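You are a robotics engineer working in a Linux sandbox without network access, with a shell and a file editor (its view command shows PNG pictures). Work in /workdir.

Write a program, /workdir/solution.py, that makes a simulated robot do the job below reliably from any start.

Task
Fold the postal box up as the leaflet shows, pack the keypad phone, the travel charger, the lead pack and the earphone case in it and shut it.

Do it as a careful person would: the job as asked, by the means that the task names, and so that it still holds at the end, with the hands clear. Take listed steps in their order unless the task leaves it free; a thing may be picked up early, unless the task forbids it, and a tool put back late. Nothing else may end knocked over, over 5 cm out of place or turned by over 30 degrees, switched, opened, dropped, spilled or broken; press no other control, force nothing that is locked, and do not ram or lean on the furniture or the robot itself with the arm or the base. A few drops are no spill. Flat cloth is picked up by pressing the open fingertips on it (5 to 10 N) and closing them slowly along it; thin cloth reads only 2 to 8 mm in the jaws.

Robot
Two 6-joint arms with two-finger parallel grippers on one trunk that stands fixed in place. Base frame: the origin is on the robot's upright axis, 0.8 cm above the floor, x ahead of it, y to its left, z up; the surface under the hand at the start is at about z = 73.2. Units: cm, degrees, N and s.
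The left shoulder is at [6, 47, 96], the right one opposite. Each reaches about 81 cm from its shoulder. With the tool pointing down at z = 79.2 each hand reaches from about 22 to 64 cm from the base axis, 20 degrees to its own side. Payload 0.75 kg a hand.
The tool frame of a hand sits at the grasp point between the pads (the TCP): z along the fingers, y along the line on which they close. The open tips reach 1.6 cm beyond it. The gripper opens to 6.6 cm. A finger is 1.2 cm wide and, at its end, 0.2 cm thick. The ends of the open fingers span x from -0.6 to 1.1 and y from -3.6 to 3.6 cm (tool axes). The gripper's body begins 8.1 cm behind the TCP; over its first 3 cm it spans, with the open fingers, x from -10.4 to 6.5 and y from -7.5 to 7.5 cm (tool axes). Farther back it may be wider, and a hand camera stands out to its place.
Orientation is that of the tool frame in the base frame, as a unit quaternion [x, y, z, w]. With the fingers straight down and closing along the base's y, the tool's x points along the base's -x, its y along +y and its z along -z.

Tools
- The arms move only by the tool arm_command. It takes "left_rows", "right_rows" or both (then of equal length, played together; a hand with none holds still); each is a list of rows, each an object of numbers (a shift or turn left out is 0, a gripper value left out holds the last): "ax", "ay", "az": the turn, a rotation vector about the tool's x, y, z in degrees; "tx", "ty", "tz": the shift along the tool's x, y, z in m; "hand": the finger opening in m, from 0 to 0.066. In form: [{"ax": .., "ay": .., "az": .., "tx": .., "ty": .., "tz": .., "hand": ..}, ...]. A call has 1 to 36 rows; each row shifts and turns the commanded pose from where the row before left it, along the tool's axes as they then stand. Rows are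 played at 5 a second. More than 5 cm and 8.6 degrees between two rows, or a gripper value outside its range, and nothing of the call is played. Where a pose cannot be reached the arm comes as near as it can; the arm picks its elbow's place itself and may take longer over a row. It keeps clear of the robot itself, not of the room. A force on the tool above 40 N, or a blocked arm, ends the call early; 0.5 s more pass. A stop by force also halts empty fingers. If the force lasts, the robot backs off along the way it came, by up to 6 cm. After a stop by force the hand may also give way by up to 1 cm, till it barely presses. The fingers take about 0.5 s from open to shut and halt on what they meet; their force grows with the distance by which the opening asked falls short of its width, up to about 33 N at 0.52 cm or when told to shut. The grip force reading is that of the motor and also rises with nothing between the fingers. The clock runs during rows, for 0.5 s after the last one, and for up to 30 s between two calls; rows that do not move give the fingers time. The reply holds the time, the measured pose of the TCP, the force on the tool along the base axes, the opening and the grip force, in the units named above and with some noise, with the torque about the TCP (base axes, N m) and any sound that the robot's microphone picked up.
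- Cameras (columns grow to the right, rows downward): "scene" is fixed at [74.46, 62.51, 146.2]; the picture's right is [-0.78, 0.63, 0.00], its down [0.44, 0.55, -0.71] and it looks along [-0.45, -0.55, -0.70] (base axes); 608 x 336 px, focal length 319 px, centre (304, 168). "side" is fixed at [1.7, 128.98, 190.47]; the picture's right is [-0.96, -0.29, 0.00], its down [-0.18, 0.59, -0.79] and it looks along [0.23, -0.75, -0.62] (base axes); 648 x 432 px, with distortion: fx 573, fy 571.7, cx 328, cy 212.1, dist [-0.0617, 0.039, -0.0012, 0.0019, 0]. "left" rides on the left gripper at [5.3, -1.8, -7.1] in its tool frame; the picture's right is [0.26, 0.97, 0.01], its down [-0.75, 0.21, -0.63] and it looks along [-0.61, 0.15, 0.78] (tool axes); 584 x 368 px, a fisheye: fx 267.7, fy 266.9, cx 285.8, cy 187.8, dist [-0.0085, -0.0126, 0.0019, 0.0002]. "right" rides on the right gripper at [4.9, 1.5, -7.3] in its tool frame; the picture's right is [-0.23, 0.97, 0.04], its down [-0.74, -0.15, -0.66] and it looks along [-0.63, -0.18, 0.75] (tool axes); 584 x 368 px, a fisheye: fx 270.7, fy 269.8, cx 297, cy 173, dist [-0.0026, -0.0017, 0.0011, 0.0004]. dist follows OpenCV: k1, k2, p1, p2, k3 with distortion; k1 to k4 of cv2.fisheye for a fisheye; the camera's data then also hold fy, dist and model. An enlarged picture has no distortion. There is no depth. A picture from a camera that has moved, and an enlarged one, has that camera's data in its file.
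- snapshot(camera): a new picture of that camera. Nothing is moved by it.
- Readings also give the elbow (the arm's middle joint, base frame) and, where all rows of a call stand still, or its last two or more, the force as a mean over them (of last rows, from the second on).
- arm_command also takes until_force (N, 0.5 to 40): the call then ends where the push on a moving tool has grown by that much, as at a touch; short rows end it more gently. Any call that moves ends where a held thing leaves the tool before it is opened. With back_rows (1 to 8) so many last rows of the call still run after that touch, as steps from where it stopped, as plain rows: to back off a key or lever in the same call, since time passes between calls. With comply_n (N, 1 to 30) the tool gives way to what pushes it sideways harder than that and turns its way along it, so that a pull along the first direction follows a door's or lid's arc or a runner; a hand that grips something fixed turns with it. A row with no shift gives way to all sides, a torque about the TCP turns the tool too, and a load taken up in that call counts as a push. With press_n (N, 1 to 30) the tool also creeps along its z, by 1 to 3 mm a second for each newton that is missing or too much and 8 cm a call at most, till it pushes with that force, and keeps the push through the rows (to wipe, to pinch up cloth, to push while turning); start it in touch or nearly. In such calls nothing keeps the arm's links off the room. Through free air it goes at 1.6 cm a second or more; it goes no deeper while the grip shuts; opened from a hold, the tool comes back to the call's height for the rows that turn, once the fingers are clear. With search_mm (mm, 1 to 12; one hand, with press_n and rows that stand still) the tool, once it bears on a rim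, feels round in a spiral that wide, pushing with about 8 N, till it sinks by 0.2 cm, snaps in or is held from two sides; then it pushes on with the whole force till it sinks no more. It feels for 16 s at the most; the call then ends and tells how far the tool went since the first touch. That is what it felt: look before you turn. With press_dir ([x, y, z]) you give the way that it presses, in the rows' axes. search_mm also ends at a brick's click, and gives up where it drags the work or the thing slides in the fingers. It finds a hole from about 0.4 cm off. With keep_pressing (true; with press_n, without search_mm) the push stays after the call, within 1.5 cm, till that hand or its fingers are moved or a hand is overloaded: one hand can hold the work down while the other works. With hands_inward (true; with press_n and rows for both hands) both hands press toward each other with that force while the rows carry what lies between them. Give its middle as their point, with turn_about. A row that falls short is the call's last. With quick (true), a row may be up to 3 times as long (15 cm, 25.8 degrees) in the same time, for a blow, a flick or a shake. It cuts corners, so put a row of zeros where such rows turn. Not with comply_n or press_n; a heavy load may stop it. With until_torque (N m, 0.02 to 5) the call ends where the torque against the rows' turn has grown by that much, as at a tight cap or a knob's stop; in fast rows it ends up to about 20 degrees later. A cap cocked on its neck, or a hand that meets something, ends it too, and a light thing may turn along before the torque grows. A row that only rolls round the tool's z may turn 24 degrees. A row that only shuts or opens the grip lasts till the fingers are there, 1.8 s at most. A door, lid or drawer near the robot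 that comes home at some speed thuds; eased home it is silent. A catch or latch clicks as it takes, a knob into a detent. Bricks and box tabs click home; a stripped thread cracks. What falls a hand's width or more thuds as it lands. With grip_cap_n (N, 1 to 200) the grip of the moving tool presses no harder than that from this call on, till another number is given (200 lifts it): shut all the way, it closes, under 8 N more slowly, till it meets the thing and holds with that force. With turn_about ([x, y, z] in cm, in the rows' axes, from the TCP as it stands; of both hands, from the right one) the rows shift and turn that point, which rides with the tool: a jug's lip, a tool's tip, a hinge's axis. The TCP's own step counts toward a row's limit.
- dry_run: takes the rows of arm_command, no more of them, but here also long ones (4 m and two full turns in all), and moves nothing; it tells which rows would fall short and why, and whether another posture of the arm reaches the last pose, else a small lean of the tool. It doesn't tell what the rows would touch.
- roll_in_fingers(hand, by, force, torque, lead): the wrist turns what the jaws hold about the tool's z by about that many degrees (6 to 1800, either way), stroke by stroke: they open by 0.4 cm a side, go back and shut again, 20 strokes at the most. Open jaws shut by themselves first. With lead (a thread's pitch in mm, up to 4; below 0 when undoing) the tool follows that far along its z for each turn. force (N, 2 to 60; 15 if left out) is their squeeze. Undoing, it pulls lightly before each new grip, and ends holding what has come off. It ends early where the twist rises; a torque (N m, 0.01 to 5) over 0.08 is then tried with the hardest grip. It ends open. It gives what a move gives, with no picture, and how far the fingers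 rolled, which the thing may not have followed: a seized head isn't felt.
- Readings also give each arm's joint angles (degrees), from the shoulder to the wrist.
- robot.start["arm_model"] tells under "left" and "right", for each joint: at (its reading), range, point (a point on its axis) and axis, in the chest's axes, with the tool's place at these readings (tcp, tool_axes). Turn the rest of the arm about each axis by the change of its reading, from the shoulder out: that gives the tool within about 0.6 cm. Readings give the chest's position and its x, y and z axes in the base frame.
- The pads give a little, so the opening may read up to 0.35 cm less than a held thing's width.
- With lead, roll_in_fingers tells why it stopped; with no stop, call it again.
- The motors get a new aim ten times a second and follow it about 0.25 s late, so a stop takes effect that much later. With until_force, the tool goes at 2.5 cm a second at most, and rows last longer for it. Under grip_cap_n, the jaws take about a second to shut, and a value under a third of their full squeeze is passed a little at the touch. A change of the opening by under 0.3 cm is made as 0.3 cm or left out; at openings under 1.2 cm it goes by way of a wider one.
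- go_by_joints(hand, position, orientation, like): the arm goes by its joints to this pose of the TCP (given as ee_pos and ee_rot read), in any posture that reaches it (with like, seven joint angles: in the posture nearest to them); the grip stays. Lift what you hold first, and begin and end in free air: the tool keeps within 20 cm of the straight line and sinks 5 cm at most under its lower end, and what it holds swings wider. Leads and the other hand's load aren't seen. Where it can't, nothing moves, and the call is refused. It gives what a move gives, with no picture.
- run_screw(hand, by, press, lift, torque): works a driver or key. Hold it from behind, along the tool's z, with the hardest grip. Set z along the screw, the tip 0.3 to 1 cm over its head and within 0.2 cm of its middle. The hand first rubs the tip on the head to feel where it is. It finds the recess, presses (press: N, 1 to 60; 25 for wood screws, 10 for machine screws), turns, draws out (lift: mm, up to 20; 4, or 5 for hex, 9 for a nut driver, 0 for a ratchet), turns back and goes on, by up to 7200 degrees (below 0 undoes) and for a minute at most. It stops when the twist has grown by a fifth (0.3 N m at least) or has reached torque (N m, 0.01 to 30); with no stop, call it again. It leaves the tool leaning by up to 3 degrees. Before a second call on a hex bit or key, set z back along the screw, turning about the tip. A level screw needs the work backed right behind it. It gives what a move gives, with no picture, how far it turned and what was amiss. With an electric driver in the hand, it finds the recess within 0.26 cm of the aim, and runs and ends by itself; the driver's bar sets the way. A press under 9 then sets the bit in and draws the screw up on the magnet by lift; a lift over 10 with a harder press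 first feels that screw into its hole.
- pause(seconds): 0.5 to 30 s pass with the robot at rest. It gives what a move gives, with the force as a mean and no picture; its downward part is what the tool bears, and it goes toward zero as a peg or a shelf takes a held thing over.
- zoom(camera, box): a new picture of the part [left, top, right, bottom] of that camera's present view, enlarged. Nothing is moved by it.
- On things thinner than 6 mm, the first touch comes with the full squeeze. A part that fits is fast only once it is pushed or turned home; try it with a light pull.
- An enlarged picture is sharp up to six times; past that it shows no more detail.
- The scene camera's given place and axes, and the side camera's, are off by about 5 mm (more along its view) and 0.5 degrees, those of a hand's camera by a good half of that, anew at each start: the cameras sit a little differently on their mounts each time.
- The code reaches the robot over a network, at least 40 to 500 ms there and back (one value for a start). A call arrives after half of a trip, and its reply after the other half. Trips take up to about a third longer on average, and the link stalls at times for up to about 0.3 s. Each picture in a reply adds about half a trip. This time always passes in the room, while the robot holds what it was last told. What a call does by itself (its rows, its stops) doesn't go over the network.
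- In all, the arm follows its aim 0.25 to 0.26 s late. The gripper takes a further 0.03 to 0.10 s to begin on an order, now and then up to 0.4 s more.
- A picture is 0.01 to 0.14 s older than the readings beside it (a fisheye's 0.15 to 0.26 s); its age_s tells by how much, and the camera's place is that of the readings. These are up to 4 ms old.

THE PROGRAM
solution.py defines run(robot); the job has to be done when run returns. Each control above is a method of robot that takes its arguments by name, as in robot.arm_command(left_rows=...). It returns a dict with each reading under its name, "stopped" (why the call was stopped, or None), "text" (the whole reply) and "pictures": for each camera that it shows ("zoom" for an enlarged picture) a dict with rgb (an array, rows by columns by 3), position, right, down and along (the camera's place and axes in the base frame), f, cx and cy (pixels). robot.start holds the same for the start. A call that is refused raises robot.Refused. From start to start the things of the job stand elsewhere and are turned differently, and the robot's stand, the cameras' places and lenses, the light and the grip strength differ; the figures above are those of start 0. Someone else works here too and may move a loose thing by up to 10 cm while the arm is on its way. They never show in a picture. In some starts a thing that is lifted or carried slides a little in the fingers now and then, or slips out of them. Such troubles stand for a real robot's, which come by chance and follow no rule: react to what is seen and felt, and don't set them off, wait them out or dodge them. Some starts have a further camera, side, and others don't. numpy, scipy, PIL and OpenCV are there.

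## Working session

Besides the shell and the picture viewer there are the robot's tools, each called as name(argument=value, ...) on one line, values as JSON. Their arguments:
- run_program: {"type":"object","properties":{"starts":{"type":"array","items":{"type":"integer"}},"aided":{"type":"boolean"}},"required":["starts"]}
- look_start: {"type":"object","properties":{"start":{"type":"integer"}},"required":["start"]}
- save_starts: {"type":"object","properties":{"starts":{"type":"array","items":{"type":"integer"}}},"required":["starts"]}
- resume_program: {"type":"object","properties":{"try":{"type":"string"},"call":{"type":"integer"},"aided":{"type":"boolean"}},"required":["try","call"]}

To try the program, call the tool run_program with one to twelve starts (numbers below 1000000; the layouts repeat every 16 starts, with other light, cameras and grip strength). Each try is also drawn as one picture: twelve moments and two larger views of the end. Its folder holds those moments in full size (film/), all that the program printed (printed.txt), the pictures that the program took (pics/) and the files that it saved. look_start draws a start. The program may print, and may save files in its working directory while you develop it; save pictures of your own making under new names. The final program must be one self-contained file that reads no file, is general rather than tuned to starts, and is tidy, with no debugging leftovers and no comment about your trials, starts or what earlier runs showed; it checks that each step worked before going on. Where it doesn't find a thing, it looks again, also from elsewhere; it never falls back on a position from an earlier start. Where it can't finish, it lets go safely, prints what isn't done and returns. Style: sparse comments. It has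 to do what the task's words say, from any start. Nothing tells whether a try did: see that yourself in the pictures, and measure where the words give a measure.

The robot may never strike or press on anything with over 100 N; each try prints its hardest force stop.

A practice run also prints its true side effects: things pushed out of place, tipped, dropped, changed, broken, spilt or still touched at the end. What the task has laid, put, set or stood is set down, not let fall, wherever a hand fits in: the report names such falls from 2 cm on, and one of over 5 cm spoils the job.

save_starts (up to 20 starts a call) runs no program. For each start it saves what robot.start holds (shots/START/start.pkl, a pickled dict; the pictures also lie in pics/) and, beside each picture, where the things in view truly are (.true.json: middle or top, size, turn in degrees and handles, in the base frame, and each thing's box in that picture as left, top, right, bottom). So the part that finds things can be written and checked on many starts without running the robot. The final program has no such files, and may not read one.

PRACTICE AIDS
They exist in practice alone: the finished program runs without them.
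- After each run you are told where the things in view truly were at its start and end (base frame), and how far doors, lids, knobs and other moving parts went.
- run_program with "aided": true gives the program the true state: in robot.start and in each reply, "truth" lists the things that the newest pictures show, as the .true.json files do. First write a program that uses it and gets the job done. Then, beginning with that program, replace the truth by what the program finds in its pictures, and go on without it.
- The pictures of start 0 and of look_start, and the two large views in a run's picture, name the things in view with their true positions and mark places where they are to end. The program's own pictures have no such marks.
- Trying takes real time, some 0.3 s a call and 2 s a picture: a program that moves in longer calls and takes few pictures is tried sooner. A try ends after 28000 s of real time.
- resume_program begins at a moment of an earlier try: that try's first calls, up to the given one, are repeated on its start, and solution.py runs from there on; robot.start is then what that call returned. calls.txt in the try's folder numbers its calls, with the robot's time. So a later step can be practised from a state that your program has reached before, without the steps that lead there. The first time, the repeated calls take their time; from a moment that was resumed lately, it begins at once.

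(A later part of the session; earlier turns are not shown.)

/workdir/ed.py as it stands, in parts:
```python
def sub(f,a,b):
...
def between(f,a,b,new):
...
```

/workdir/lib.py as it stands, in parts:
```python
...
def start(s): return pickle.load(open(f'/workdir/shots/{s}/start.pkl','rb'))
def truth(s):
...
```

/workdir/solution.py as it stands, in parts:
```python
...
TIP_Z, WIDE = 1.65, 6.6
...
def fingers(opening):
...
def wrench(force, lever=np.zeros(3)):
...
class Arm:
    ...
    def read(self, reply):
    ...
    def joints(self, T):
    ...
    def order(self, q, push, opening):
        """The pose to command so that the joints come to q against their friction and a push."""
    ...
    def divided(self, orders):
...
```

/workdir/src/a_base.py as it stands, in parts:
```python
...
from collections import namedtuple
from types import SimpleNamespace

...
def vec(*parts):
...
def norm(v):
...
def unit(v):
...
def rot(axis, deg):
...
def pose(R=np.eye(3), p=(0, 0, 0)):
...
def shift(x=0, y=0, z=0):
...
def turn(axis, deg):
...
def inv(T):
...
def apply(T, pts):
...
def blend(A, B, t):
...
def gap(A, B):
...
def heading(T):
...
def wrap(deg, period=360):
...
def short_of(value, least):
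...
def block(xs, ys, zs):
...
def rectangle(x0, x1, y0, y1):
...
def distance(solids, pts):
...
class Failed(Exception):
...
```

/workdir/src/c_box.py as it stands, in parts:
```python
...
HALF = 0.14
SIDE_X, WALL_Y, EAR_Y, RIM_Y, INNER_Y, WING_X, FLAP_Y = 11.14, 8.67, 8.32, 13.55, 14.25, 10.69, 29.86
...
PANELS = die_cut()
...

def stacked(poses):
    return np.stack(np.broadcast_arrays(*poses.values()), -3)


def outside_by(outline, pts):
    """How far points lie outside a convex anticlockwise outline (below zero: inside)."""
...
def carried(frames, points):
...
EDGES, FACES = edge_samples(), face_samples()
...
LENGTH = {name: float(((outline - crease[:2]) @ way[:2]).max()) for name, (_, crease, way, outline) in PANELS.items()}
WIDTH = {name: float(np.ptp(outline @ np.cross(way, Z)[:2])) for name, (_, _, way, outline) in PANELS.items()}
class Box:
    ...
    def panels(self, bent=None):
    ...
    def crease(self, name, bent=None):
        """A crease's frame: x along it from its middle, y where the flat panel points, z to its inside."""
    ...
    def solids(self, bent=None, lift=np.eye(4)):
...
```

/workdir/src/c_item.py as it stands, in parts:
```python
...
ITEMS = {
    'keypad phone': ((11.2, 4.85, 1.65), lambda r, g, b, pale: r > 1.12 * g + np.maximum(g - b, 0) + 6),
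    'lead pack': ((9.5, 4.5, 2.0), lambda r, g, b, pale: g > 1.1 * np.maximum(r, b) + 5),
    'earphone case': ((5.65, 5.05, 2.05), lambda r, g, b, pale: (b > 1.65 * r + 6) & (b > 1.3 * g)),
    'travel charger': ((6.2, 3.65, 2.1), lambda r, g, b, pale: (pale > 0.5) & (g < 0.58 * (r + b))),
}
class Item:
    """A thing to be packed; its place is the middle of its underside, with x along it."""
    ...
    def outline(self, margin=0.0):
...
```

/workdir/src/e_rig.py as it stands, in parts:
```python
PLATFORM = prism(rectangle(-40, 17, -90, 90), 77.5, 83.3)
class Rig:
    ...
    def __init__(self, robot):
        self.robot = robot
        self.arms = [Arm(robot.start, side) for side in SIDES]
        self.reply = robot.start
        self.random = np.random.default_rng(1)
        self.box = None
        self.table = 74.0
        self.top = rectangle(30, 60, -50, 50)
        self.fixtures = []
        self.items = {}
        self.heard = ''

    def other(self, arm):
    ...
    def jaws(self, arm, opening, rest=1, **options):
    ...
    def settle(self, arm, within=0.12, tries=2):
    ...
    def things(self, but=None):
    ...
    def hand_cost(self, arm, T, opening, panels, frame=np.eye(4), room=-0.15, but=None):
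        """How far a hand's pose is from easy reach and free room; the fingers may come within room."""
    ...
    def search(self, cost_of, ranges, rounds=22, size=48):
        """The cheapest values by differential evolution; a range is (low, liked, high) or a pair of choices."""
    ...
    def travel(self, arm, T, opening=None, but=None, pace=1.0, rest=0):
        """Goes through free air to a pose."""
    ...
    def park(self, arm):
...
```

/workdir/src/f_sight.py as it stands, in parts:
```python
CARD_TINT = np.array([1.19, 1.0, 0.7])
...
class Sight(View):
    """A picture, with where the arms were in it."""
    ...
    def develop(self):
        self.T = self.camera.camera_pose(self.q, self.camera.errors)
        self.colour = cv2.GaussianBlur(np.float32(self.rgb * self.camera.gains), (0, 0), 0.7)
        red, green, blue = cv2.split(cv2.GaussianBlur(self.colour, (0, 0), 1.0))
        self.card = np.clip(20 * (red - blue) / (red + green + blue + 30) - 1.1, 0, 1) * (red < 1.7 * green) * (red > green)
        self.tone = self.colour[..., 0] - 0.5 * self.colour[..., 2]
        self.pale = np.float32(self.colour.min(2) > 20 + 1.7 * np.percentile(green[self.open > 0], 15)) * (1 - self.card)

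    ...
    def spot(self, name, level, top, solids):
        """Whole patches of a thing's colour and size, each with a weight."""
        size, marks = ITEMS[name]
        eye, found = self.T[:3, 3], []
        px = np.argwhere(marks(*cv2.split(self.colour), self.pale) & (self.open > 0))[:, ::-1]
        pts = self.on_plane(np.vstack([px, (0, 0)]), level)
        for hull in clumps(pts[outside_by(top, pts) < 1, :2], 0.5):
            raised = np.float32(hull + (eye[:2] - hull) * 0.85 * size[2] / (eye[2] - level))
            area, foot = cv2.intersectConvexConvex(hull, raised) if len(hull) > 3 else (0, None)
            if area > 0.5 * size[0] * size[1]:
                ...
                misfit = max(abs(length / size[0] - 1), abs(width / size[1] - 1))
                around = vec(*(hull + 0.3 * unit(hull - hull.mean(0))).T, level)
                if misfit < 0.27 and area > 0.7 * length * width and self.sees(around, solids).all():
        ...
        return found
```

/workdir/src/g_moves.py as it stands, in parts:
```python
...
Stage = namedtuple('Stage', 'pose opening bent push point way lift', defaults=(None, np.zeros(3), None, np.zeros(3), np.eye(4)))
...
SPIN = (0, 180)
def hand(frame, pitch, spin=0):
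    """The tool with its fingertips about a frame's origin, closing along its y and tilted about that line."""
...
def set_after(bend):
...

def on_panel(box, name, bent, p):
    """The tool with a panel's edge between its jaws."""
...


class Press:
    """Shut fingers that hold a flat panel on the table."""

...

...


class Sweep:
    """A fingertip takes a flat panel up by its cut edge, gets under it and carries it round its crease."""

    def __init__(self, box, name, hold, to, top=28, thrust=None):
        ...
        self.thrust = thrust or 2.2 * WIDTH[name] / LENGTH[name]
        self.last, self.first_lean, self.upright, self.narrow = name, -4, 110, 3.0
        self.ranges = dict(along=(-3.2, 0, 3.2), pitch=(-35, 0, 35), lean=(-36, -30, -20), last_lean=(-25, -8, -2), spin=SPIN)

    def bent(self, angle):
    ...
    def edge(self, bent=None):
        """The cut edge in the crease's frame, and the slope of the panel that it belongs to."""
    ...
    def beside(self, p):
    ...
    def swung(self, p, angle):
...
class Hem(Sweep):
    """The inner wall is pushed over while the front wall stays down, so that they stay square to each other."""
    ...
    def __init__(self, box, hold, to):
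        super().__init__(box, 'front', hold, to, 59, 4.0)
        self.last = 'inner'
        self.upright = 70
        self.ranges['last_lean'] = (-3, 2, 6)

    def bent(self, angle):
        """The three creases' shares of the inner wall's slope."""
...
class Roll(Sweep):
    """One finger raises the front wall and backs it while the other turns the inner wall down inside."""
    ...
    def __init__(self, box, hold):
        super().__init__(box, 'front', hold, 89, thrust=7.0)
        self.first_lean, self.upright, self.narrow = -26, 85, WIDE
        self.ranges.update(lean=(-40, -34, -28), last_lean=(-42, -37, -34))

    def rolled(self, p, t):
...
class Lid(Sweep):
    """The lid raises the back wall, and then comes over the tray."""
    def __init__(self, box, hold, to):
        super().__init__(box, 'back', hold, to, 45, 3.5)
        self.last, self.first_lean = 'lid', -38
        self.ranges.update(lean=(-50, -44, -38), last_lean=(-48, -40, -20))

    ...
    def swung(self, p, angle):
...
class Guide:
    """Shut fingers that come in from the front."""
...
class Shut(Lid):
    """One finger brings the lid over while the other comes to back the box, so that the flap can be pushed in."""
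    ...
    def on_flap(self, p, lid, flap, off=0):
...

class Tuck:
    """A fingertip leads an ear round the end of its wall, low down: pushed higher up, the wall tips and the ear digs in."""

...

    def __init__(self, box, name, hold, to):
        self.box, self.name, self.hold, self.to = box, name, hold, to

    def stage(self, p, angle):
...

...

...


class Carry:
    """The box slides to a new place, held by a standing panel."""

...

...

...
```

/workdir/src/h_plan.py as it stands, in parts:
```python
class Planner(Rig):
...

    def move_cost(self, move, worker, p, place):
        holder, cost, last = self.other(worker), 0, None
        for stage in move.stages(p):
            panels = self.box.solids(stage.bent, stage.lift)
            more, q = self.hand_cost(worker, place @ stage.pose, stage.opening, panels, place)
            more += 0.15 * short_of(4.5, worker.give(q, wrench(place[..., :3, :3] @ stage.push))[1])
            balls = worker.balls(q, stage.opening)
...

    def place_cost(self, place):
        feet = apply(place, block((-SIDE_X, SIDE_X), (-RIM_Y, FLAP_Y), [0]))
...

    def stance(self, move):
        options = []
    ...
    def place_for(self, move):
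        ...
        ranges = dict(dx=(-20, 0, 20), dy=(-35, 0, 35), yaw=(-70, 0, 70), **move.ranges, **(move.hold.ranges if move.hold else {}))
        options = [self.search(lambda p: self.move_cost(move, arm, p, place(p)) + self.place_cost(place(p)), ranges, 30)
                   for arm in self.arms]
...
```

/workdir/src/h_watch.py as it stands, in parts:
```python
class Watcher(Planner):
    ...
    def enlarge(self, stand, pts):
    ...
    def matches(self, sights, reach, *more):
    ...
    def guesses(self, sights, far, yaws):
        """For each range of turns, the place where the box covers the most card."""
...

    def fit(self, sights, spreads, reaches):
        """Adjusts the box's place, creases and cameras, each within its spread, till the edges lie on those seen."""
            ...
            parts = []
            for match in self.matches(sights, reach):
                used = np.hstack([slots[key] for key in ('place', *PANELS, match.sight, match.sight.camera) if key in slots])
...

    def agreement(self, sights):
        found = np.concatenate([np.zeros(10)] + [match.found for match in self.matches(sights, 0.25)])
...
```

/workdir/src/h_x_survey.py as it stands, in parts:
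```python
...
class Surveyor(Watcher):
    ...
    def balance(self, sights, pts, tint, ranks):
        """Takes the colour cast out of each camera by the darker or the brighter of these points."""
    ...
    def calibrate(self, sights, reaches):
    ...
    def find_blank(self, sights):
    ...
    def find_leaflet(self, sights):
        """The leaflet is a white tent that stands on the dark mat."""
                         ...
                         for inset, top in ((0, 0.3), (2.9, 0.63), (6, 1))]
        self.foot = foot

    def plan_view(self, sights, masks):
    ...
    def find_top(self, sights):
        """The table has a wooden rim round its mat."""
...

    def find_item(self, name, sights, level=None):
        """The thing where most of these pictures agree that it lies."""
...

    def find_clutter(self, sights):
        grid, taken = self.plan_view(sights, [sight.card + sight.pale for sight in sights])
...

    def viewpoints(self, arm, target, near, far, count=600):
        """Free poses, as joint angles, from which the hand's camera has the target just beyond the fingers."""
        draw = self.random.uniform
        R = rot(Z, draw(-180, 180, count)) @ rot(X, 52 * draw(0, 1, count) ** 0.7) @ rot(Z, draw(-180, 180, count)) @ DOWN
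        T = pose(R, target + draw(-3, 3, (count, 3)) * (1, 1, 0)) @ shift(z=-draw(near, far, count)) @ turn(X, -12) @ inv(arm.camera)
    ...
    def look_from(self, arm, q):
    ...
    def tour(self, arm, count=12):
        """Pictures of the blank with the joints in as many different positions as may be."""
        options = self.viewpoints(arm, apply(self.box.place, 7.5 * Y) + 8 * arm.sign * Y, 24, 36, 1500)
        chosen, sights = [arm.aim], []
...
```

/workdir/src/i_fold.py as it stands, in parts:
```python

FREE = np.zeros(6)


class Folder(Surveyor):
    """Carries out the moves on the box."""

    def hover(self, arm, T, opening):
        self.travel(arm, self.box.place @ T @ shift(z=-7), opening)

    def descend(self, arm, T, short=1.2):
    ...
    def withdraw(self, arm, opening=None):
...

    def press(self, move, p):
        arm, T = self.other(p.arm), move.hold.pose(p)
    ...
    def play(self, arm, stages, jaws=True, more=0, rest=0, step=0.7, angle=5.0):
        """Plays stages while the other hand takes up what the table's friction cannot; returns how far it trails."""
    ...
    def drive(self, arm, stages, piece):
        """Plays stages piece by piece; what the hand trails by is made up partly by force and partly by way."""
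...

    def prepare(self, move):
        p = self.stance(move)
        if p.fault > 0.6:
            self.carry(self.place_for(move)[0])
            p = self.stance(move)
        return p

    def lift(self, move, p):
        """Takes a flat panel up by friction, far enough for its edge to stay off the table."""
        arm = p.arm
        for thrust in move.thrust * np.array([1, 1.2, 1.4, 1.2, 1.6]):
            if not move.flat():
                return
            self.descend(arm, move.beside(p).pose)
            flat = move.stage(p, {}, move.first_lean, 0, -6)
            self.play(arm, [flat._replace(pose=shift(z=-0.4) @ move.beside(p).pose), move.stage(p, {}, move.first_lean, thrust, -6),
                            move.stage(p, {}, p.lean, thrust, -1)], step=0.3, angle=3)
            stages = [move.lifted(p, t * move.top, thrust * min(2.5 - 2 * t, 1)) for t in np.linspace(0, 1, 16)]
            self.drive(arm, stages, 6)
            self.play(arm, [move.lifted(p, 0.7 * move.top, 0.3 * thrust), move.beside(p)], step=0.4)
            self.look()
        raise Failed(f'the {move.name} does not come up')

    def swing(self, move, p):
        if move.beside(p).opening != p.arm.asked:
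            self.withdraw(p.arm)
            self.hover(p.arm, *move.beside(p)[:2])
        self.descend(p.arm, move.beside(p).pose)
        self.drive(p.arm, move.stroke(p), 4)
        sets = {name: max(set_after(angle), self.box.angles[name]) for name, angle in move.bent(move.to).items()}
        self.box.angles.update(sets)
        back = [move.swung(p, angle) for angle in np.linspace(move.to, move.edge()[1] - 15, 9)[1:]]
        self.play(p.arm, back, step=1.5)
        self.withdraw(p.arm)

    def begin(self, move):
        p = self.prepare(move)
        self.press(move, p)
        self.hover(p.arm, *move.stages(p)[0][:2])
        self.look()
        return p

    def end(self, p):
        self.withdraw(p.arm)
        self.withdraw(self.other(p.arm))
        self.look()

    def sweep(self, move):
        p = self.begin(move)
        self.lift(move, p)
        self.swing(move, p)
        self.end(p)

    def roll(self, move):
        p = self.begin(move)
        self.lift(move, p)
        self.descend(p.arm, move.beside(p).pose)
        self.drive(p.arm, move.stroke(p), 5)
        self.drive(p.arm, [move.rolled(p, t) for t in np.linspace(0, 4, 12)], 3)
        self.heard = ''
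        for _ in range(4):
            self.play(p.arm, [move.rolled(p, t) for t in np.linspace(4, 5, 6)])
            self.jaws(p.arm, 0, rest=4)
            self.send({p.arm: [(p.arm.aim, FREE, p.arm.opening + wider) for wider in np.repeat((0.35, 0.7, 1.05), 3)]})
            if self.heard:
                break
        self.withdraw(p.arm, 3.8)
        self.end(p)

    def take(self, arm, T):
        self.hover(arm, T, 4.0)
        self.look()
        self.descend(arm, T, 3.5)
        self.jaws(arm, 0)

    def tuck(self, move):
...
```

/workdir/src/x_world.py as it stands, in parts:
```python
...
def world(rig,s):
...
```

```bash
cd /workdir; rm -rf old/src3; cp -r src old/src3; cat > /tmp/e.py <<'EOF'
from ed import *
# --- sight / watcher
sub('f_sight.py',"> 20 + 1.7 * np.percentile(green[self.open > 0], 15))","> min(20 + 1.7 * np.percentile(green[self.open > 0], 15), 150))")
sub('f_sight.py',"hull.mean(0))).T, level)","hull.mean(0))).T, level + 0.8)")
sub('c_item.py',"(6.2, 3.65, 2.1)","(5.8, 3.65, 2.1)")
sub('c_box.py',"def stacked(",'''def lineage(name):
    return {name} | lineage(PANELS[name][0]) if name else set()


def stacked(''')
sub('h_watch.py',"def fit(self, sights, spreads, reaches):","def fit(self, sights, spreads, reaches, chosen=slice(None)):")
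sub('h_watch.py',"for match in self.matches(sights, reach):","for match in self.matches(sights, reach, None, chosen):")
between('h_watch.py',"    def agreement(",None,'''    def agreement(self, sights, chosen=slice(None)):
        return np.concatenate([np.zeros(10)] + [match.found for match in self.matches(sights, 0.25, None, chosen)]).mean()

    def follow(self, sights, chosen):
        """Finds the box's place by the chosen edges, also where it has been moved."""
        def attempt(place):
            self.box.place = place
            self.fit(sights, {'place': np.array([2, 2, 0.001, 5])}, (1.6, 1.6, 1, 0.6, 0.4), chosen)
            return self.agreement(sights, chosen), self.box.place

        tried = [attempt(self.box.place)]
        if tried[0][0] < 0.55:
            tried += [attempt(place) for place in self.guesses(sights, 12, [(yaw - 12, yaw, yaw + 12) for yaw in (-24, 0, 24)])]
        self.box.place = max(tried, key=lambda entry: entry[0] + 0.08 * (entry is tried[0]))[1]

    def scan(self, sights, loose):
        """Tries the loose creases through their ranges."""
        def merit(bent, reach):
            return sum((match.found - 0.4).sum() for match in self.matches(sights, reach, bent))

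        def grid(ranges):
            return [dict(zip(loose, angles)) for angles in product(*ranges)]

        reach = 0.9 if 'lid' in loose else 0.4
        rough = sorted(grid(np.arange(low, high + 1, 7.0) for low, high in loose.values()), key=lambda bent: -merit(bent, reach))
        fine = [bent for near in rough[:4] for bent in grid(near[name] + np.array([-2.3, 0, 2.3]) for name in loose)]
        self.box.angles.update(max(fine, key=lambda bent: merit(bent, 0.3)))

    def measure(self, sights, loose):
        """Brings the box up to date; tells whether the loose panels were seen well."""
        moved = np.array([bool(lineage(name) & set(loose)) for name in PANELS])[EDGES.panel]
        self.follow(sights, ~moved)
        if loose:
            self.scan(sights, loose)
        spreads = {name: 8.0 if name in loose else 4.0 for name, angle in self.box.angles.items() if name in loose or angle}
        doubt = self.fit(sights, {'place': np.array([1, 1, 0.001, 3]), **spreads}, (0.5, 0.35, 0.25))
        return not loose or min(doubt[name] for name in loose) < 2.5 and self.agreement(sights, moved) > 0.5
''')
sub('a_base.py',"from types import","from itertools import product\nfrom types import")
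# --- surveyor
sub('h_x_survey.py',"        self.foot = foot\n","")
between('h_x_survey.py',"    def find_item(","    def find_clutter",'''    def find_item(self, name, sights):
        """Notes the thing where most of these pictures agree that it lies."""
        others = self.things(self.items.get(name))
        hiding = self.fixtures + [PLATFORM] + self.box.solids(None, self.box.place)
        found = [(weight, item) for sight in sights for weight, item in sight.spot(name, self.table, self.top, hiding)
                 if name != 'travel charger' or distance(others, item.place[:3, 3]) > 0]

        def support(entry):
            return entry[0] + sum(weight for weight, item in found if gap(item.place, entry[1].place)[0] < 1.5)

        if found:
            self.items[name] = max(found, key=support)[1]
        return bool(found)

''')
sub('h_x_survey.py',"def viewpoints(self, arm, target, near, far, count=600):","def viewpoints(self, arm, target, near, far, slant=52, count=1000):")
sub('h_x_survey.py',"rot(X, 52 * draw","rot(X, slant * draw")
sub('h_x_survey.py',"24, 36, 1500)","24, 36)")
open('src/h_x_survey.py','a').write('''
    def peek(self, target, near, far, slant=52):
        """A picture of the target by a free hand."""
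        options = [(arm, q) for arm in self.arms if not arm.engaged for q in self.viewpoints(arm, target, near, far, slant)[:3]]
        return [self.look_from(*min(options, key=lambda option: np.abs(option[1] - option[0].aim).max()))] if options else []

    def overview(self):
        return [self.snap(camera) for camera in self.stands + self.arms]

    def close_ups(self):
        corners = apply(self.box.place, self.box.corners())
        return [self.enlarge(stand, np.vstack([corners, corners + 5 * Z])) for stand in self.stands]

    def survey(self):
        sights = [Sight(self.robot.start['pictures'][camera.side], camera, self.arms) for camera in self.stands + self.arms]
        for _ in range(3):
            self.find_blank(sights)
            self.find_leaflet(sights)
            for arm in self.arms:
                self.park(arm)
            first = self.close_ups() + self.overview()
            self.find_blank(first)
            toured = [sight for arm in self.arms for sight in self.tour(arm)]
            sights = self.overview()
            self.balance(first + toured + sights, apply(self.box.place, FACES.point), CARD_TINT, (40, 85))
            self.calibrate(first + toured + sights, (2.5, 2, 1.5, 1, 0.6, 0.4, 0.25))
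            if min(map(self.agreement, (first, toured, sights))) > 0.65:
                break
        else:
            raise Failed('the blank is not to be found')
        self.find_top(toured + sights)
        for name in ITEMS:
            if not self.find_item(name, toured + sights):
                self.locate(name)
        self.find_clutter(toured + sights)

    def look(self, loose=None):
        sights = self.close_ups() + [self.snap(arm) for arm in self.arms]
        for _ in range(3):
            if self.measure(sights, loose or {}):
                break
            more = self.peek(apply(self.box.place, self.box.crease(list(loose)[-1])[:3, 3]), 16, 28)
            if not more:
                break
            sights += more

    def locate(self, name):
        """Looks at a thing from close above, and all over the table where it is not there."""
        for attempt in range(12):
            if name in self.items and self.find_item(name, self.peek(self.items[name].place[:3, 3], 19, 28, 22 + 4 * attempt)):
                return self.items[name]
            if attempt and not self.find_item(name, self.overview()):
                self.find_item(name, self.peek(vec(45, (35, -35, 12, -12)[attempt % 4], self.table), 28, 38))
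        raise Failed(f'the {name} is not to be found')
''')
# --- moves
sub('g_moves.py','''class Sweep:
    """A fingertip takes a flat panel up by its cut edge, gets under it and carries it round its crease."""
''','''class Move:
    """A way of working: what the other hand holds, what it takes up, and the creases that it leaves in doubt."""

    hold = item = None
    loose = {}


class Sweep(Move):
    """A fingertip takes a flat panel up by its cut edge, gets under it and carries it round its crease."""
''')
sub('g_moves.py',"name, -4, 110, 3.0\n","name, -4, 110, 3.0\n        self.loose = {name: (0, 115)}\n")
sub('g_moves.py',"        self.last = 'inner'\n        self.upright = 70\n","        self.last, self.upright, self.loose = 'inner', 70, {'front': (0, 42), 'rim': (0, 105)}\n")
sub('g_moves.py',"-26, 85, WIDE\n","-26, 85, WIDE\n        self.loose = {'front': (0, 98), 'inner': (-14, 105)}\n")
sub('g_moves.py',"self.last, self.first_lean = 'lid', -38\n","self.last, self.first_lean, self.loose = 'lid', -38, {'back': (0, 98), 'lid': (-7, 98)}\n")
sub('g_moves.py',"class Tuck:","class Tuck(Move):")
sub('g_moves.py',"self.box, self.name, self.hold, self.to = box, name, hold, to\n","self.box, self.name, self.hold, self.to, self.loose = box, name, hold, to, {name: (-14, 126)}\n")
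between('g_moves.py',"def on_panel(","class Press:","")
between('g_moves.py',"class Carry:",None,'''class Carry(Move):
    """The box slides to a new place, held by a standing panel."""

    open, shut, weight = 4.0, 0.0, 0

    def __init__(self, box, handle, target):
        self.box, self.handle, self.lift = box, handle, inv(box.place) @ target
        span = max(WIDTH[handle] / 2 - 3.5, 0.3)
        self.ranges = dict(along=(-span, 0, span), pitch=(-45, 0, 45), spin=SPIN)

    def grip(self, p):
        frame = self.box.crease(self.handle) @ turn(X, self.box.angles[self.handle] - 90)
        return hand(frame @ shift(p.along, 0, LENGTH[self.handle] - 2.6), p.pitch, p.spin)

    def stages(self, p, count=4):
        lifts = [blend(np.eye(4), self.lift, t) for t in np.linspace(0, 1, count)]
        return [Stage(lift @ self.grip(p), max(self.shut, 2.5), lift=lift) for lift in lifts]

    def stroke(self, p):
        stages = self.stages(p, 8)
        ways = np.gradient([apply(stage.pose, TIP_Z * Z) for stage in stages], axis=0)
        return [stage._replace(push=self.weight * (0.28 * way / (norm(way) + 0.05) - Z)) for stage, way in zip(stages, ways)]


class Drag(Carry):
    """The box slides along under two fingertips that press on a flat panel."""

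    open, shut, weight = WIDE, WIDE, 7

    def __init__(self, box, handle, target):
        super().__init__(box, handle, target)
        middle = PANELS[handle][3][:, 1].mean()
        self.ranges = dict(x=(-8, 0, 8), y=(middle - 8, middle, middle + 8), spin=(-180, 0, 180), pitch=(-35, 0, 35))

    def grip(self, p):
        return hand(shift(p.x, p.y, HALF) @ turn(Z, p.spin), p.pitch)


class Put(Move):
    """A thing is taken across its width and set down at a place in the box's frame."""

    ranges = dict(along=(-0.7, 0, 0.7), pitch=(-40, 0, 40), spin=SPIN, flip=SPIN)

    def __init__(self, item, slot=None):
        self.item, self.slot = item, slot

    @staticmethod
    def grip(p):
        return hand(shift(p.along, 0, 0.4), p.pitch, p.spin)

    def stages(self, p):
        return [Stage(self.slot @ turn(Z, p.flip) @ self.grip(p), self.item.size[1])]
''')
# --- planner
sub('h_plan.py',"        holder, cost, last = self.other(worker), 0, None\n",'''        holder, last = self.other(worker), None
        cost = self.grasp_cost(worker, move.item, move.item.place @ move.grip(p), place) if move.item else 0
''')
sub('h_plan.py',"    def move_cost(",'''    def grasp_cost(self, arm, item, T, place):
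        return self.hand_cost(arm, T, WIDE, self.box.solids(), place, but=item)[0]

    def move_cost(''')
sub('h_plan.py',"stage.opening, panels, place)\n","stage.opening, panels, place, but=move.item)\n")
between('h_plan.py',"    def place_cost(","    def stance",'''    def place_cost(self, place, items):
        """The box should lie on the table, and rather not where a thing is."""
        feet = apply(place, block((-SIDE_X, SIDE_X), (-WALL_Y, FLAP_Y if self.box.angles['back'] < 15 else WALL_Y), [0]))
        cost = short_of(-outside_by(self.top, feet), 2.0).max(-1)
        for item in items:
            cost = cost + 0.04 * short_of(distance([item.solid], apply(place, self.box.points())).min(-1), 3).clip(0, 3)
        return cost

''')
between('h_plan.py',"        options = [self.search(lambda p: self.move_cost(move, arm, p, place(p))",None,'''        items, self.items = self.items, {}
        lying = [item for name, item in items.items() if name not in self.packed]
        options = [self.search(lambda p: self.move_cost(move, arm, p, place(p)) + self.place_cost(place(p), lying), ranges, 30)
                   for arm in self.arms]
        best, self.items = min(options, key=lambda best: best.score), items
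        return place(best), best
''')
sub('e_rig.py',"        self.items = {}\n","        self.items, self.packed = {}, set()\n")
open('src/c_box.py','a').write('''
    def points(self):
        frames = stacked(self.panels())
        return np.vstack([carried(frames[EDGES.panel], EDGES.point)[::4], carried(frames[FACES.panel], FACES.point)[::4]])
''')
# --- handler
s=open('src/i_fold.py').read()
i=s.index("    def hover(");j=s.index("    def press(")
basic=s[i:j]
open('src/i_fold.py','w').write('\n\nclass Folder(Handler):\n    """Carries out the moves on the box."""\n\n'+s[j:])
open('src/h_y_handle.py','w').write('''

FREE = np.zeros(6)


class Handler(Surveyor):
    """Brings a hand to its work, and takes the things from one place to another."""

'''+basic+'''    def pick(self, p, item):
        arm, frame = p.arm, inv(self.box.place)
        T = item.place @ Put.grip(p)
        self.travel(arm, T @ shift(3, 0, -11), WIDE, rest=2)
        if self.find_item(item.name, [self.snap(arm)]) and gap(item.place, self.items[item.name].place)[0] > 1.2:
            raise Failed(f'the {item.name} has moved')
        self.move(arm, shift(z=6) @ T)
        self.descend(arm, frame @ shift(z=item.size[2] - 1.3) @ T, 1.8)
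        if (arm.pose - arm.goal)[2, 3] > 0.45:
            raise Failed(f'the fingers do not get round the {item.name}')
        self.move(arm, T, step=0.4)
        self.jaws(arm, 0, rest=5, grip_cap_n=9)
        if abs(arm.opening - ITEMS[item.name][0][1]) > 1.2:
            raise Failed(f'the {item.name} is not in the jaws')
        arm.load = self.items[item.name]

    def flight(self, item, target):
        """The thing's places on its way, each just high enough."""
        places = np.array([blend(item.place, target, t) for t in np.linspace(0, 1, 25)])
        card = apply(self.box.place, self.box.points())
        off, tops = outside_by(item.outline(), apply(inv(places), card)), card[:, 2] - self.table
        heights = np.maximum(np.where(off < 3.5, tops + 1.3, 3.3), np.where(off < 9, tops - 5, 0)).max(1)
        return shift(z=heights) @ places

    def transfer(self, p, item, target):
        arm, grip = p.arm, Put.grip(p)
        self.park(self.other(arm))
        try:
            self.pick(p, item)
            path = self.flight(item, target) @ grip
            ends = arm.joints(path[[0, -1]])
            path[:, :3, :3] = self.unwound(arm, path, ends)
            self.move(arm, shift(z=0.8) @ arm.goal, step=0.4)
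            self.move(arm, path, step=1.6, angle=7)
            self.settle(arm)
            if arm.opening < item.size[1] - 2:
                raise Failed(f'the {item.name} has slipped out')
            self.move(arm, shift(z=[2.5, 0.6]) @ target @ grip, step=1)
            self.settle(arm, 0.2, 1)
            self.move(arm, shift(z=-0.1) @ target @ grip, step=0.25)
            self.jaws(arm, arm.opening + 0.7, rest=2)
        finally:
            if arm.load:
                spot = arm.pose @ inv(grip)
                arm.load.place = shift(*spot[:2, 3], self.table) @ turn(Z, heading(spot))
            self.let_go(arm)

    def unwound(self, arm, path, ends):
        """The turns along a path, the long way round where the wrist cannot go the short one."""
        options = [rot(Z, np.linspace(0, extra, len(path))) @ path[:, :3, :3] for extra in (0, 360, -360)]
        return min(options, key=lambda R: np.abs(np.diff(arm.joints(pose(R, path[:, :3, 3])), axis=0)).sum())

    def let_go(self, arm):
        """Sets down what the hand still holds, and lifts the fingers clear."""
        held, arm.load = arm.load and arm.asked == 0 and arm.opening > 1, None
        if held:
            self.move(arm, shift(z=self.table + 2.2 - arm.goal[2, 3]) @ arm.goal, step=0.5)
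        if arm.engaged:
            self.jaws(arm, arm.asked or arm.opening + 1, grip_cap_n=200)
            self.move(arm, shift(z=[2.5, 8]) @ arm.goal, step=1.2)
        arm.engaged, arm.bias = False, FREE

    def set_aside(self, name, taken):
        """Moves a thing away from the points that the work will take up."""
        item, options = self.locate(name), []
        radius, others = item.size[0] / 2, self.things(self.items[name]) + self.fixtures

        def place(p):
            return shift(p.dx, p.dy) @ item.place @ turn(Z, p.yaw)

        def cost(arm, p):
            middle = place(p)[:, :3, 3]
            free = np.minimum(norm(middle[:, None, :2] - taken[:, :2]).min(1) - 2, distance(others, middle))
            return (short_of(np.minimum(free, -outside_by(self.top, middle)), radius + 3) +
                    sum(self.grasp_cost(arm, item, T @ Put.grip(p), self.box.place) for T in (item.place, place(p))))

        for arm in self.arms:
            options.append(self.search(lambda p: cost(arm, p), dict(dx=(-30, 0, 30), dy=(-40, 0, 40), yaw=(-90, 0, 90), **Put.ranges), 30))
            options[-1].arm = arm
        p = min(options, key=lambda best: best.score)
        if p.fault < 3:
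            self.transfer(p, item, place(p))
''')
between('i_fold.py',"    def prepare(","    def lift(",'''    def prepare(self, move):
        """Finds a stance; where there is none, makes room and moves the box first."""
        p = self.stance(move)
        for _ in range(3):
            if p.fault < 0.5:
                break
            target, better = self.place_for(move)
            if better.fault > p.fault - 0.3:
                break
            tips = [apply(target @ stage.pose, np.vstack(fingers(stage.opening))[::8]) for stage in move.stages(better)]
            self.clear(np.vstack(tips + [apply(blend(self.box.place, target, t), self.box.points()) for t in (0.3, 0.65, 1)]))
            self.carry(target)
            if move.item:
                move.item = self.locate(move.item.name)
            p = self.stance(move)
        if p.fault > 4:
            raise Failed('the hands find no room')
        return p

    def clear(self, taken):
        sights = self.overview()
        for name in ITEMS:
            if name not in self.packed:
                self.find_item(name, sights)
                if distance([self.items[name].solid], taken).min() < 1.2:
                    self.set_aside(name, np.vstack([taken, apply(self.box.place, self.box.points())]))

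    def carry(self, target):
        for share in (1, 0.5, 0.25):
            goal, angles = blend(self.box.place, target, share), self.box.angles
            if max(np.divide(gap(self.box.place, goal), (0.6, 2))) < 1:
                return
            moves = [Carry(self.box, name, goal) for name in ('side+', 'side-', 'front') if angles[name] > 70]
            moves += [Drag(self.box, name, goal) for name in ('base', 'lid') if angles['back'] < 5]
            move, p = min(((move, self.stance(move)) for move in moves), key=lambda pair: pair[1].score + 0.04 * pair[0].weight)
            if p.fault < 1 / share:
                break
        stages, before = move.stroke(p), self.box.place
        self.hover(p.arm, stages[0].pose, move.open)
        self.confirm()
        self.descend(p.arm, stages[0].pose, 1.2 if move.weight else 3.5)
        self.move(p.arm, p.arm.goal, wrench(-move.weight * Z), move.shut, rest=1)
        self.play(p.arm, stages, False, step=1.2, angle=3)
        self.box.place = goal
        self.withdraw(p.arm, move.open)
        self.look()
        for name in self.packed:
            self.items[name].place = self.box.place @ inv(before) @ self.items[name].place

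    def confirm(self):
        before = self.box.place
        self.look()
        if gap(before, self.box.place)[0] > 2:
            raise Failed('the box has moved')

''')
sub('i_fold.py',"step=0.4)\n            self.look()","step=0.4)\n            self.look({name: (low, max(self.box.angles[name] + 14, 42)) for name, (low, _) in move.loose.items()})")
between('i_fold.py',"    def begin(",None,'''    def begin(self, move):
        p = self.prepare(move)
        self.press(move, p)
        self.hover(p.arm, *move.stages(p)[0][:2])
        self.confirm()
        return p

    def sweep(self, move):
        p = self.begin(move)
        self.lift(move, p)
        self.swing(move, p)

    def roll(self, move):
        p = self.begin(move)
        self.lift(move, p)
        self.descend(p.arm, move.beside(p).pose)
        self.drive(p.arm, move.stroke(p), 5)
        self.drive(p.arm, [move.rolled(p, t) for t in np.linspace(0, 4, 12)], 3)
        self.heard = ''
        for _ in range(4):
            self.play(p.arm, [move.rolled(p, t) for t in np.linspace(4, 5, 6)])
            self.jaws(p.arm, 0, rest=4)
            self.send({p.arm: [(p.arm.aim, FREE, p.arm.opening + wider) for wider in np.repeat((0.35, 0.7, 1.05), 3)]})
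            if self.heard:
                break
        self.box.angles.update(front=89, rim=84, inner=95)
        self.withdraw(p.arm, 3.8)

    def tuck(self, move):
        p = self.begin(move)
        stages = move.stroke(p)
        self.descend(p.arm, stages[0].pose)
        self.drive(p.arm, stages[1:], 5)
        self.play(p.arm, [move.stage(p, angle)._replace(push=np.zeros(3)) for angle in (140, 110, 80)], step=1.5)
        self.withdraw(p.arm)

    def put(self, move):
        p = self.prepare(move)
        self.transfer(p, move.item, self.box.place @ move.slot @ turn(Z, p.flip))

    def together(self, p, rear, front):
        """The rear hand takes up what the front one pushes with."""
        place, tracks = self.box.place, {}
        for arm, stage, push in ((p.arm, rear, rear.push - front.push * Y), (self.other(p.arm), front, front.push)):
            load = wrench(place[:3, :3] @ push, place[:3, :3] @ (stage.point - stage.pose[:3, 3]))
            tracks[arm] = self.track(arm, place @ stage.pose, load, stage.opening, step=0.4)
        self.send(tracks)
        self.note(p.arm, rear)

    def shut(self, move):
        p = self.prepare(move)
        rear, front = p.arm, self.other(p.arm)
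        self.hover(front, Guide.pose(p), 0)
        self.descend(front, Guide.pose(p))
        self.hover(rear, *move.beside(p)[:2])
        self.confirm()
        self.descend(rear, move.beside(p).pose)
        self.drive(rear, [move.swung(p, angle) for angle in np.linspace(move.edge()[1], move.ENTRY, 24)], 4)
        self.look({'back': (83, 97), 'lid': (49, 77)})
        lid, flap = self.box.angles['lid'], self.box.angles['flap']
        self.move(front, self.box.place @ [Guide.pose(p, -12, 5), Guide.pose(p, -12, 10), move.on_flap(p, lid, flap, 1).pose])
        self.settle(front)
        for angle in np.linspace(flap, 115, 4):
            self.together(p, move.swung(p, move.ENTRY), move.on_flap(p, lid, angle))
        for lid, flap in ((70, 114), (75, 112), (79, 106), (82, 100)):
            self.together(p, move.swung(p, 88 + lid), move.on_flap(p, lid, flap))
        for angle, force in ((172, 1.5), (175, 2), (178, 3), (181, 3), (183, 4), (178, 0), (170, 0), (158, 0)):
            self.together(p, move.pressed(p, angle, force), move.on_rim(p))
        self.box.angles.update(back=89, lid=92, flap=88)
        for arm in (rear, front):
            self.move(arm, shift(z=[0, 6]) @ arm.goal, FREE, step=0.7)
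''')
sub('g_moves.py',"\n\nclass Tuck(Move):",'''
    def pressed(self, p, angle, force):
        return self.stage(p, self.bent(angle), -34, 0, force, LENGTH['lid'] - 5.85, 6.2, True)

    @staticmethod
    def on_rim(p):
        return Stage(Guide.pose(p, -8.3, 5), 0, push=-3 * Z, point=vec(0, -8.3, 5))


class Tuck(Move):''')
open('src/j_job.py','w').write('''

ON_BASE, ON_LID = Press((-7, 0, 7), (-6, 0, 6)), Press((-7, 0, 7), (16, 21.7, 27))
WALLS, WINGS = ['side+', 'side-'], ['wing+', 'wing-']
EARS = [end + ' ear' + tag for end in ('front', 'back') for tag in '+-']


class Job(Folder):
    """The leaflet's steps, each repeated till the pictures show it done."""

    def attempt(self, work, move):
        try:
            work(move)
        except Failed as trouble:
            print('trying again:', trouble)
        for arm in sorted(self.arms, key=lambda arm: -arm.push[2]):
            self.withdraw(arm)
        self.look(move.loose)

    def fold(self, names, least, work, plan):
        """Works on creases, the handiest first; plan makes the move from a crease's name and its tries so far."""
        tries = dict.fromkeys(names, 0)
        while True:
            due = [name for name in names if self.box.angles[name] < least - 1.5 * tries[name]]
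            if not due:
                return
            name = min(due, key=lambda name: self.stance(plan(name, 0)).score) if due[1:] else due[0]
            if tries[name] == 5:
                raise Failed(f'the {name} does not stay folded')
            self.attempt(work, plan(name, tries[name]))
            tries[name] += 1

    def raise_sides(self):
        self.fold(WALLS, 83, self.sweep, lambda name, tries: Sweep(self.box, name, ON_BASE, 171 + 2 * tries))

    def turn_in_ears(self):
        self.fold(EARS, 78, self.tuck, lambda name, tries: Tuck(self.box, name, ON_BASE, 163 + 2 * tries))
        self.fold(WALLS, 87, self.sweep, lambda name, tries: Sweep(self.box, name, ON_BASE, 97 + 18 * tries))

    def roll_front_wall(self):
        self.fold(['rim'], 62, self.sweep, lambda name, tries: Hem(self.box, ON_BASE, 160 + 3 * tries))
        self.fold(['front'], 82, self.roll, lambda name, tries: Roll(self.box, ON_BASE))

    def fold_lid_edges(self):
        self.fold(WINGS, 89, self.sweep, lambda name, tries: Sweep(self.box, name, ON_LID, 172 + 2 * tries))
        self.fold(['flap'], 55, self.sweep, lambda name, tries: Sweep(self.box, name, Press((-7, 0, 7), (17.5, 20, 24)), 122 + 6 * tries))

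    def raise_back_wall(self):
        self.fold(['back'], 20, self.sweep, lambda name, tries: Lid(self.box, Press((-7, 0, 7), (-5, 0, 4), 15), 120 + 5 * tries))

    @staticmethod
    def slot(item):
        """Two rows, with room for the fingers beside each thing."""
        long, wide = item.size[:2] / 2
        x, y, yaw = {'earphone case': (8.4 - wide, 3.7, 90), 'keypad phone': (long - 9.4, 6.8 - wide, 0),
                     'lead pack': (long - 9.2, wide - 5.2, 0), 'travel charger': (5.2, wide - 5.1, 0)}[item.name]
        return shift(x, y, HALF) @ turn(Z, yaw)

    def check_packed(self, name):
        item = self.locate(name)
        corners = apply(inv(self.box.place) @ item.place, vec(*item.outline(-0.4).T, 0))
        self.packed.discard(name)
        if (outside_by(rectangle(-10, 10, -6.8, 7.6), corners) < 0).all():
            self.packed.add(name)
        return name in self.packed

    def pack(self):
        for name in ('earphone case', 'keypad phone', 'lead pack', 'travel charger') * 2:
            for _ in range(3):
                if not self.check_packed(name):
                    self.attempt(self.put, Put(self.items[name], self.slot(self.items[name])))
                else:
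                    break
        if len(self.packed) < len(ITEMS):
            raise Failed('not in the box: ' + ', '.join(set(ITEMS) - self.packed))

    def shut_lid(self):
        self.fold(['lid'], 87, self.shut, lambda name, tries: Shut(self.box))
''')
EOF
python -c "exec(open('/tmp/e.py').read())"
cat > src/x_job.py <<'EOF'
import io, time, traceback, glob
def show(p): return ' '.join(f'{k.replace("hold_","h")}={v:.1f}' if k!='arm' else v.side for k,v in vars(p).items())
def tname(k):
    n=k.replace('postal box ','').replace('lid ','').replace('wall top','rim').replace(' wall','')
    if n.startswith('left '): n=n[5:]+'-'
    if n.startswith('right '): n=n[6:]+'+'
    return n
class _P(pickle.Pickler):
    def persistent_id(s,o):
        if isinstance(o,type) and globals().get(o.__name__) is o and o.__module__==Rec.__module__: return o.__name__
class _U(pickle.Unpickler):
    def persistent_load(s,n): return globals()[n]
STEPS='survey raise_sides turn_in_ears roll_front_wall fold_lid_edges raise_back_wall pack shut_lid'.split()
class Dev(Job):
    verbose=1;watch=();off=np.eye(4);step='survey'
    def dump(s,name):
        r=s.robot;s.n=r.n;s.robot=None;rep=s.reply;s.reply={k:v for k,v in rep.items() if k!='pictures'}
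        for c in s.stands: c.view.rgb=None
        _P(open(name+'.ck','wb')).dump(s.__dict__);s.robot=r
    def ck(s,name):
        s.dump(str(s.robot.n));print('CK',s.robot.n,name,'t=%.0f'%s.reply['clock'],flush=True)
    @classmethod
    def load(c,robot,f):
        s=c.__new__(c);s.__dict__=_U(open('/workdir/runs/'+f+'.ck','rb')).load();s.robot=robot;robot.n=s.n
        return s
    def attempt(s,work,move):
        s.ck(type(move).__name__+' '+(getattr(move,'name','') or move.item.name)+' '+str(getattr(move,'to','')));super().attempt(work,move)
    def prepare(s,move):
        p=super().prepare(move);print(' plan',show(p));return p
    def place_for(s,move):
        T,p=super().place_for(move);print(' place',s.box.place[:2,3].round(1),heading(s.box.place).round(),'->',T[:2,3].round(1),heading(T).round(),'fault %.1f'%p.fault);return T,p
    def transfer(s,p,item,target):
        print(' transfer',s.robot.n,item.name,item.place[:2,3].round(1),'->',target[:2,3].round(1),show(p));super().transfer(p,item,target)
    def locate(s,name):
        n=s.robot.n;it=super().locate(name);t=s.robot.truth.get(name)
        if t: print('  item',s.robot.n,name,'calls',s.robot.n-n,'err',(apply(s.off,t['centre'])-it.place[:3,3])[:2].round(1),round(wrap(heading(it.place)-90-t['yaw'],180)),(it.size[1::-1]-t['size'][:2]).round(1),'box',apply(inv(s.box.place),it.place[:3,3])[:2].round(1),'tilt',t['tilt'])
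        return it
    def tangles(s,T): return {tname(t['name']):t['now'] for t in T if 'now' in t and t['name'].startswith('postal')}
    def tplace(s):
        b=s.robot.truth.get('postal box');return b and [s.off@shift(*b['centre'])@turn(Z,b['yaw']),b['tilt']]
    def survey(s):
        super().survey();T=s.tplace()
        if T: s.off=s.box.place@inv(T[0]);print('survey',s.robot.n,(s.box.place-T[0])[:3,3].round(2))
    def note(s,arm,stage,more=0):
        A=s.tangles(s.reply.get('truth',[]));e=s.box.place[:3,:3].T@(arm.pose[:3,3]-arm.goal[:3,3]);T=s.tplace()
        bb=' box %s %d %s'%((inv(s.box.place)@T[0])[:3,3].round(1),round(heading(inv(s.box.place)@T[0])),T[1]) if T else ''
        print('    .',s.robot.n,' '.join('%s %.0f/%.0f'%(k,v,A.get(k,np.nan)) for k,v in (stage.bent or {}).items()),'flap %.0f'%A.get('flap',np.nan) if s.step=='shut_lid' else '','e',e.round(1),'w',arm.opening,'m%.1f'%more,bb,'CLICK'*bool(s.heard and s.step=='roll_front_wall'))
    def look(s,loose=None):
        s.loose=loose;s.dump('look%d'%s.robot.n);super().look(loose)
    def measure(s,sights,loose):
        ok=super().measure(sights,loose);A=s.tangles(s.robot.truth.values());T=s.tplace();E=s.box.angles
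        D=inv(s.box.place)@T[0] if T else np.eye(4)
        bad=[k for k in A if abs(A[k]-E[k])>4]
        print('  look',s.robot.n,s.box.place[:2,3].round(1),heading(s.box.place).round(),'d%.2f'%norm(D[:2,3]),'ag%.2f'%s.agreement(sights),'' if ok else 'UNSURE',' '.join('%s=%.0f/%.0f'%(k,E[k],A.get(k,np.nan))+'!'*(k in bad) for k in dict.fromkeys([*loose,*bad])))
        return ok
    def go(s,last='shut_lid'):
        for s.step in STEPS[STEPS.index(s.step):STEPS.index(last)+1]:
            getattr(s,s.step)();print('DONE',s.step,s.robot.n,'t=%.0f'%s.reply['clock'],' '.join('%s=%.0f'%kv for kv in s.box.angles.items() if kv[1]))
def run(robot):
    import sys
    robot=Rec(robot);so=sys.stdout;sys.stdout=open('dev.txt','w')
    try: main(robot)
    except Exception: traceback.print_exc(limit=-2,file=so);traceback.print_exc(limit=-4,file=sys.stdout)
    finally: robot.save();sys.stdout.close();sys.stdout=so
EOF
cat > src/x_dev.py <<'EOF'
import pickle
LOG=[]
def _slim(r): return {**r,'pictures':{k:{a:b for a,b in v.items() if a!='rgb'} for k,v in r.get('pictures',{}).items()}}
class Rec:
    def __init__(s,robot):
        s.r=robot; s.start=robot.start; s.Refused=robot.Refused; s.n=0; s.truth={}
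        LOG.append(('start',{},_slim(robot.start),0))
    def __getattr__(s,name):
        def f(**kw):
            s.n+=1
            r=getattr(s.r,name)(**kw)
            LOG.append((name,kw,_slim(r),s.n))
            if name=='arm_command': s.truth={}
            s.truth.update({t['name']:t for t in r.get('truth',[])})
            return r
        return f
    def save(s):
        pickle.dump(LOG,open('log.pkl','wb'))
EOF
mv src/x_world.py src/x_cal.py old/; echo 'cd /workdir; cat src/[a-w]_*.py src/x_{dev,job}.py $@ > solution.py' > mk.sh
cat > fake.py <<'EOF'
# offline planning test: python fake.py START...  (ideal arms, no contacts, no pictures)
import sys,pickle,os,numpy as np,traceback,time,json,glob
os.makedirs('/tmp/fk',exist_ok=True);os.chdir('/tmp/fk')
sys.path.insert(0,'/workdir');import solution as S
exec(open('/workdir/old/x_world.py').read(),S.__dict__)
class Fake:
    class Refused(Exception): pass
    def __init__(s,st): s.start=pickle.load(open(f'/workdir/shots/{st}/start.pkl','rb'));s.n=0;s.truth={};s.st=st
class F(S.Dev):
    rows=0
    def send(self,tracks,rest=0,**o):
        self.robot.n+=1
        for arm,track in tracks.items():
            od=arm.divided([arm.order(*step) for step in track]);self.rows+=len(od)
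            for row in arm.rows(od,len(od)): assert np.isfinite(list(row.values())).all()
            Q=np.array([arm.q]+[t[0] for t in track]);lo,hi=arm.kin.limits.T
            if np.abs(np.diff(Q,axis=0)).max()>30 or (Q[1:]<lo-1).any() or (Q[1:]>hi+1).any(): print('   LIMIT',[f.name for f in traceback.extract_stack()[-5:-1]],np.abs(np.diff(Q,axis=0)).max().round(),np.maximum(lo-Q,Q-hi).max(0).clip(0).round())
            arm.q=arm.aim;arm.opening=4.4 if o.get('grip_cap_n')==9 or arm.load and arm.asked==0 else arm.asked
    def dump(s,n): pass
    def look(s,loose=None):
        for k in loose or {}:
            s.box.angles[k]=max(s.box.angles[k],S.set_after(s.lastbent.get(k,0))+(3 if k[:4] in('wing','side') else 0))
    def note(s,arm,stage,more=0):
        for k,v in (stage.bent or {}).items(): s.lastbent[k]=max(s.lastbent.get(k,0),v)
        s.heard='click'
    def overview(s): return []
    def snap(s,c): return None
    def find_item(s,n,x): return True
    def locate(s,n): return s.items[n]
    def survey(s):
        s.lastbent={};S.world(s,s.robot.st);a,b=s.top[:2];d=S.unit(b-a);m=a+d*(0-a[1])/d[1];n=np.array([-d[1],d[0]]);s.top=np.array([m-d*58,m+d*58,m+d*58+n*70,m-d*58+n*70])
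        for f in glob.glob(f'/workdir/shots/{s.robot.st}/pics/000_*.true.json'):
            T=json.load(open(f))
            for t in T if isinstance(T,list) else T['things']:
                if t['name'] in S.ITEMS: s.items[t['name']]=S.Item(t['name'],S.shift(*t['centre'][:2],s.table)@S.turn(S.Z,t['yaw']+90),[t['size'][i] for i in (1,0,2)])
        for a in s.arms: s.park(a)
for st in sys.argv[1:]:
    t0=time.time();print('=====',st);J=F(Fake(int(st)))
    try: J.go()
    except Exception: traceback.print_exc(limit=-3,file=sys.stdout)
    print('END',st,J.step,'cpu %.0f'%(time.time()-t0),'calls',J.robot.n,'rows',J.rows,flush=True)
EOF
cat > /tmp/m.py <<'EOF'
def main(robot):
    Dev(robot).go()
EOF
bash mk.sh /tmp/m.py; export OMP_NUM_THREADS=1; timeout 500 python fake.py 6 | grep -v '^DONE' | sed 's/ plan .*fault/ plan fault/' | cut -c1-200
```

```text
===== 6
CK 2 Sweep side+ 171 t=0
 plan fault=0.1 score=0.4 right
CK 29 Sweep side- 171 t=0
 place [42.6  4.8] -170.0 -> [39.2  9.4] -143.0 fault 0.1
 plan fault=0.1 score=0.3 left
CK 65 Tuck front ear- 163 t=0
 plan fault=0.0 score=0.1 left
CK 79 Tuck back ear+ 163 t=0
 plan fault=0.1 score=0.4 right
CK 94 Tuck front ear+ 163 t=0
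 place [39.2  9.4] -143.0 -> [42.7  5. ] -176.0 fault 0.0
 plan fault=0.0 score=0.1 left
CK 117 Tuck back ear- 163 t=0
 plan fault=0.0 score=0.1 right
CK 132 Hem front 160 t=0
 plan fault=0.0 score=0.1 left
CK 159 Roll front 89 t=0
 plan fault=0.1 score=0.3 left
CK 189 Sweep wing+ 172 t=0
 place [42.7  5. ] -176.0 -> [50.  11.8] 161.0 fault 0.1
 plan fault=0.0 score=0.2 left
CK 224 Sweep wing- 172 t=0
 plan fault=0.2 score=0.5 right
CK 251 Sweep flap 122 t=0
 plan fault=0.0 score=0.2 right
CK 276 Lid back 120 t=0
 plan fault=0.0 score=0.2 right
CK 301 Put earphone case  t=0
 place [50.  11.8] 161.0 -> [46.1  3.2] 170.0 fault 0.1
 plan fault=0.1 score=0.1 right
 transfer 308 earphone case [ 38.7 -36. ] -> [39.8  0.6] along=-0.0 pitch=0.0 spin=0.0 flip=0.0 fault=0.1 score=0.1 right
CK 322 Put keypad phone  t=0
 plan fault=0.0 score=0.0 left
 transfer 322 keypad phone [28.9 32. ] -> [48.7 -1.5] along=-0.0 pitch=-24.5 spin=180.0 flip=180.0 fault=0.0 score=0.0 left
CK 336 Put lead pack  t=0
 place [46.1  3.2] 170.0 -> [43.3 -8. ] 174.0 fault 0.0
 plan fault=0.0 score=0.0 right
 transfer 344 lead pack [ 46.4 -41.3] -> [48.3 -5.4] along=-0.0 pitch=-3.5 spin=180.0 flip=180.0 fault=0.0 score=0.0 right
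CK 358 Put travel charger  t=0
 plan fault=0.0 score=0.0 left
 transfer 358 travel charger [50.  32.9] -> [38.5 -4.1] along=-0.0 pitch=-9.9 spin=180.0 flip=180.0 fault=0.0 score=0.0 left
CK 372 Shut back 172 t=0
 plan fault=0.0 score=0.0 right
   LIMIT ['attempt', 'attempt', 'shut', 'move'] 357.0 [0. 0. 0. 0. 0. 4.]
   LIMIT ['attempt', 'attempt', 'shut', 'together'] 359.0 [0. 0. 0. 0. 0. 5.]
END 6 shut_lid cpu 72 calls 405 rows 3792
```

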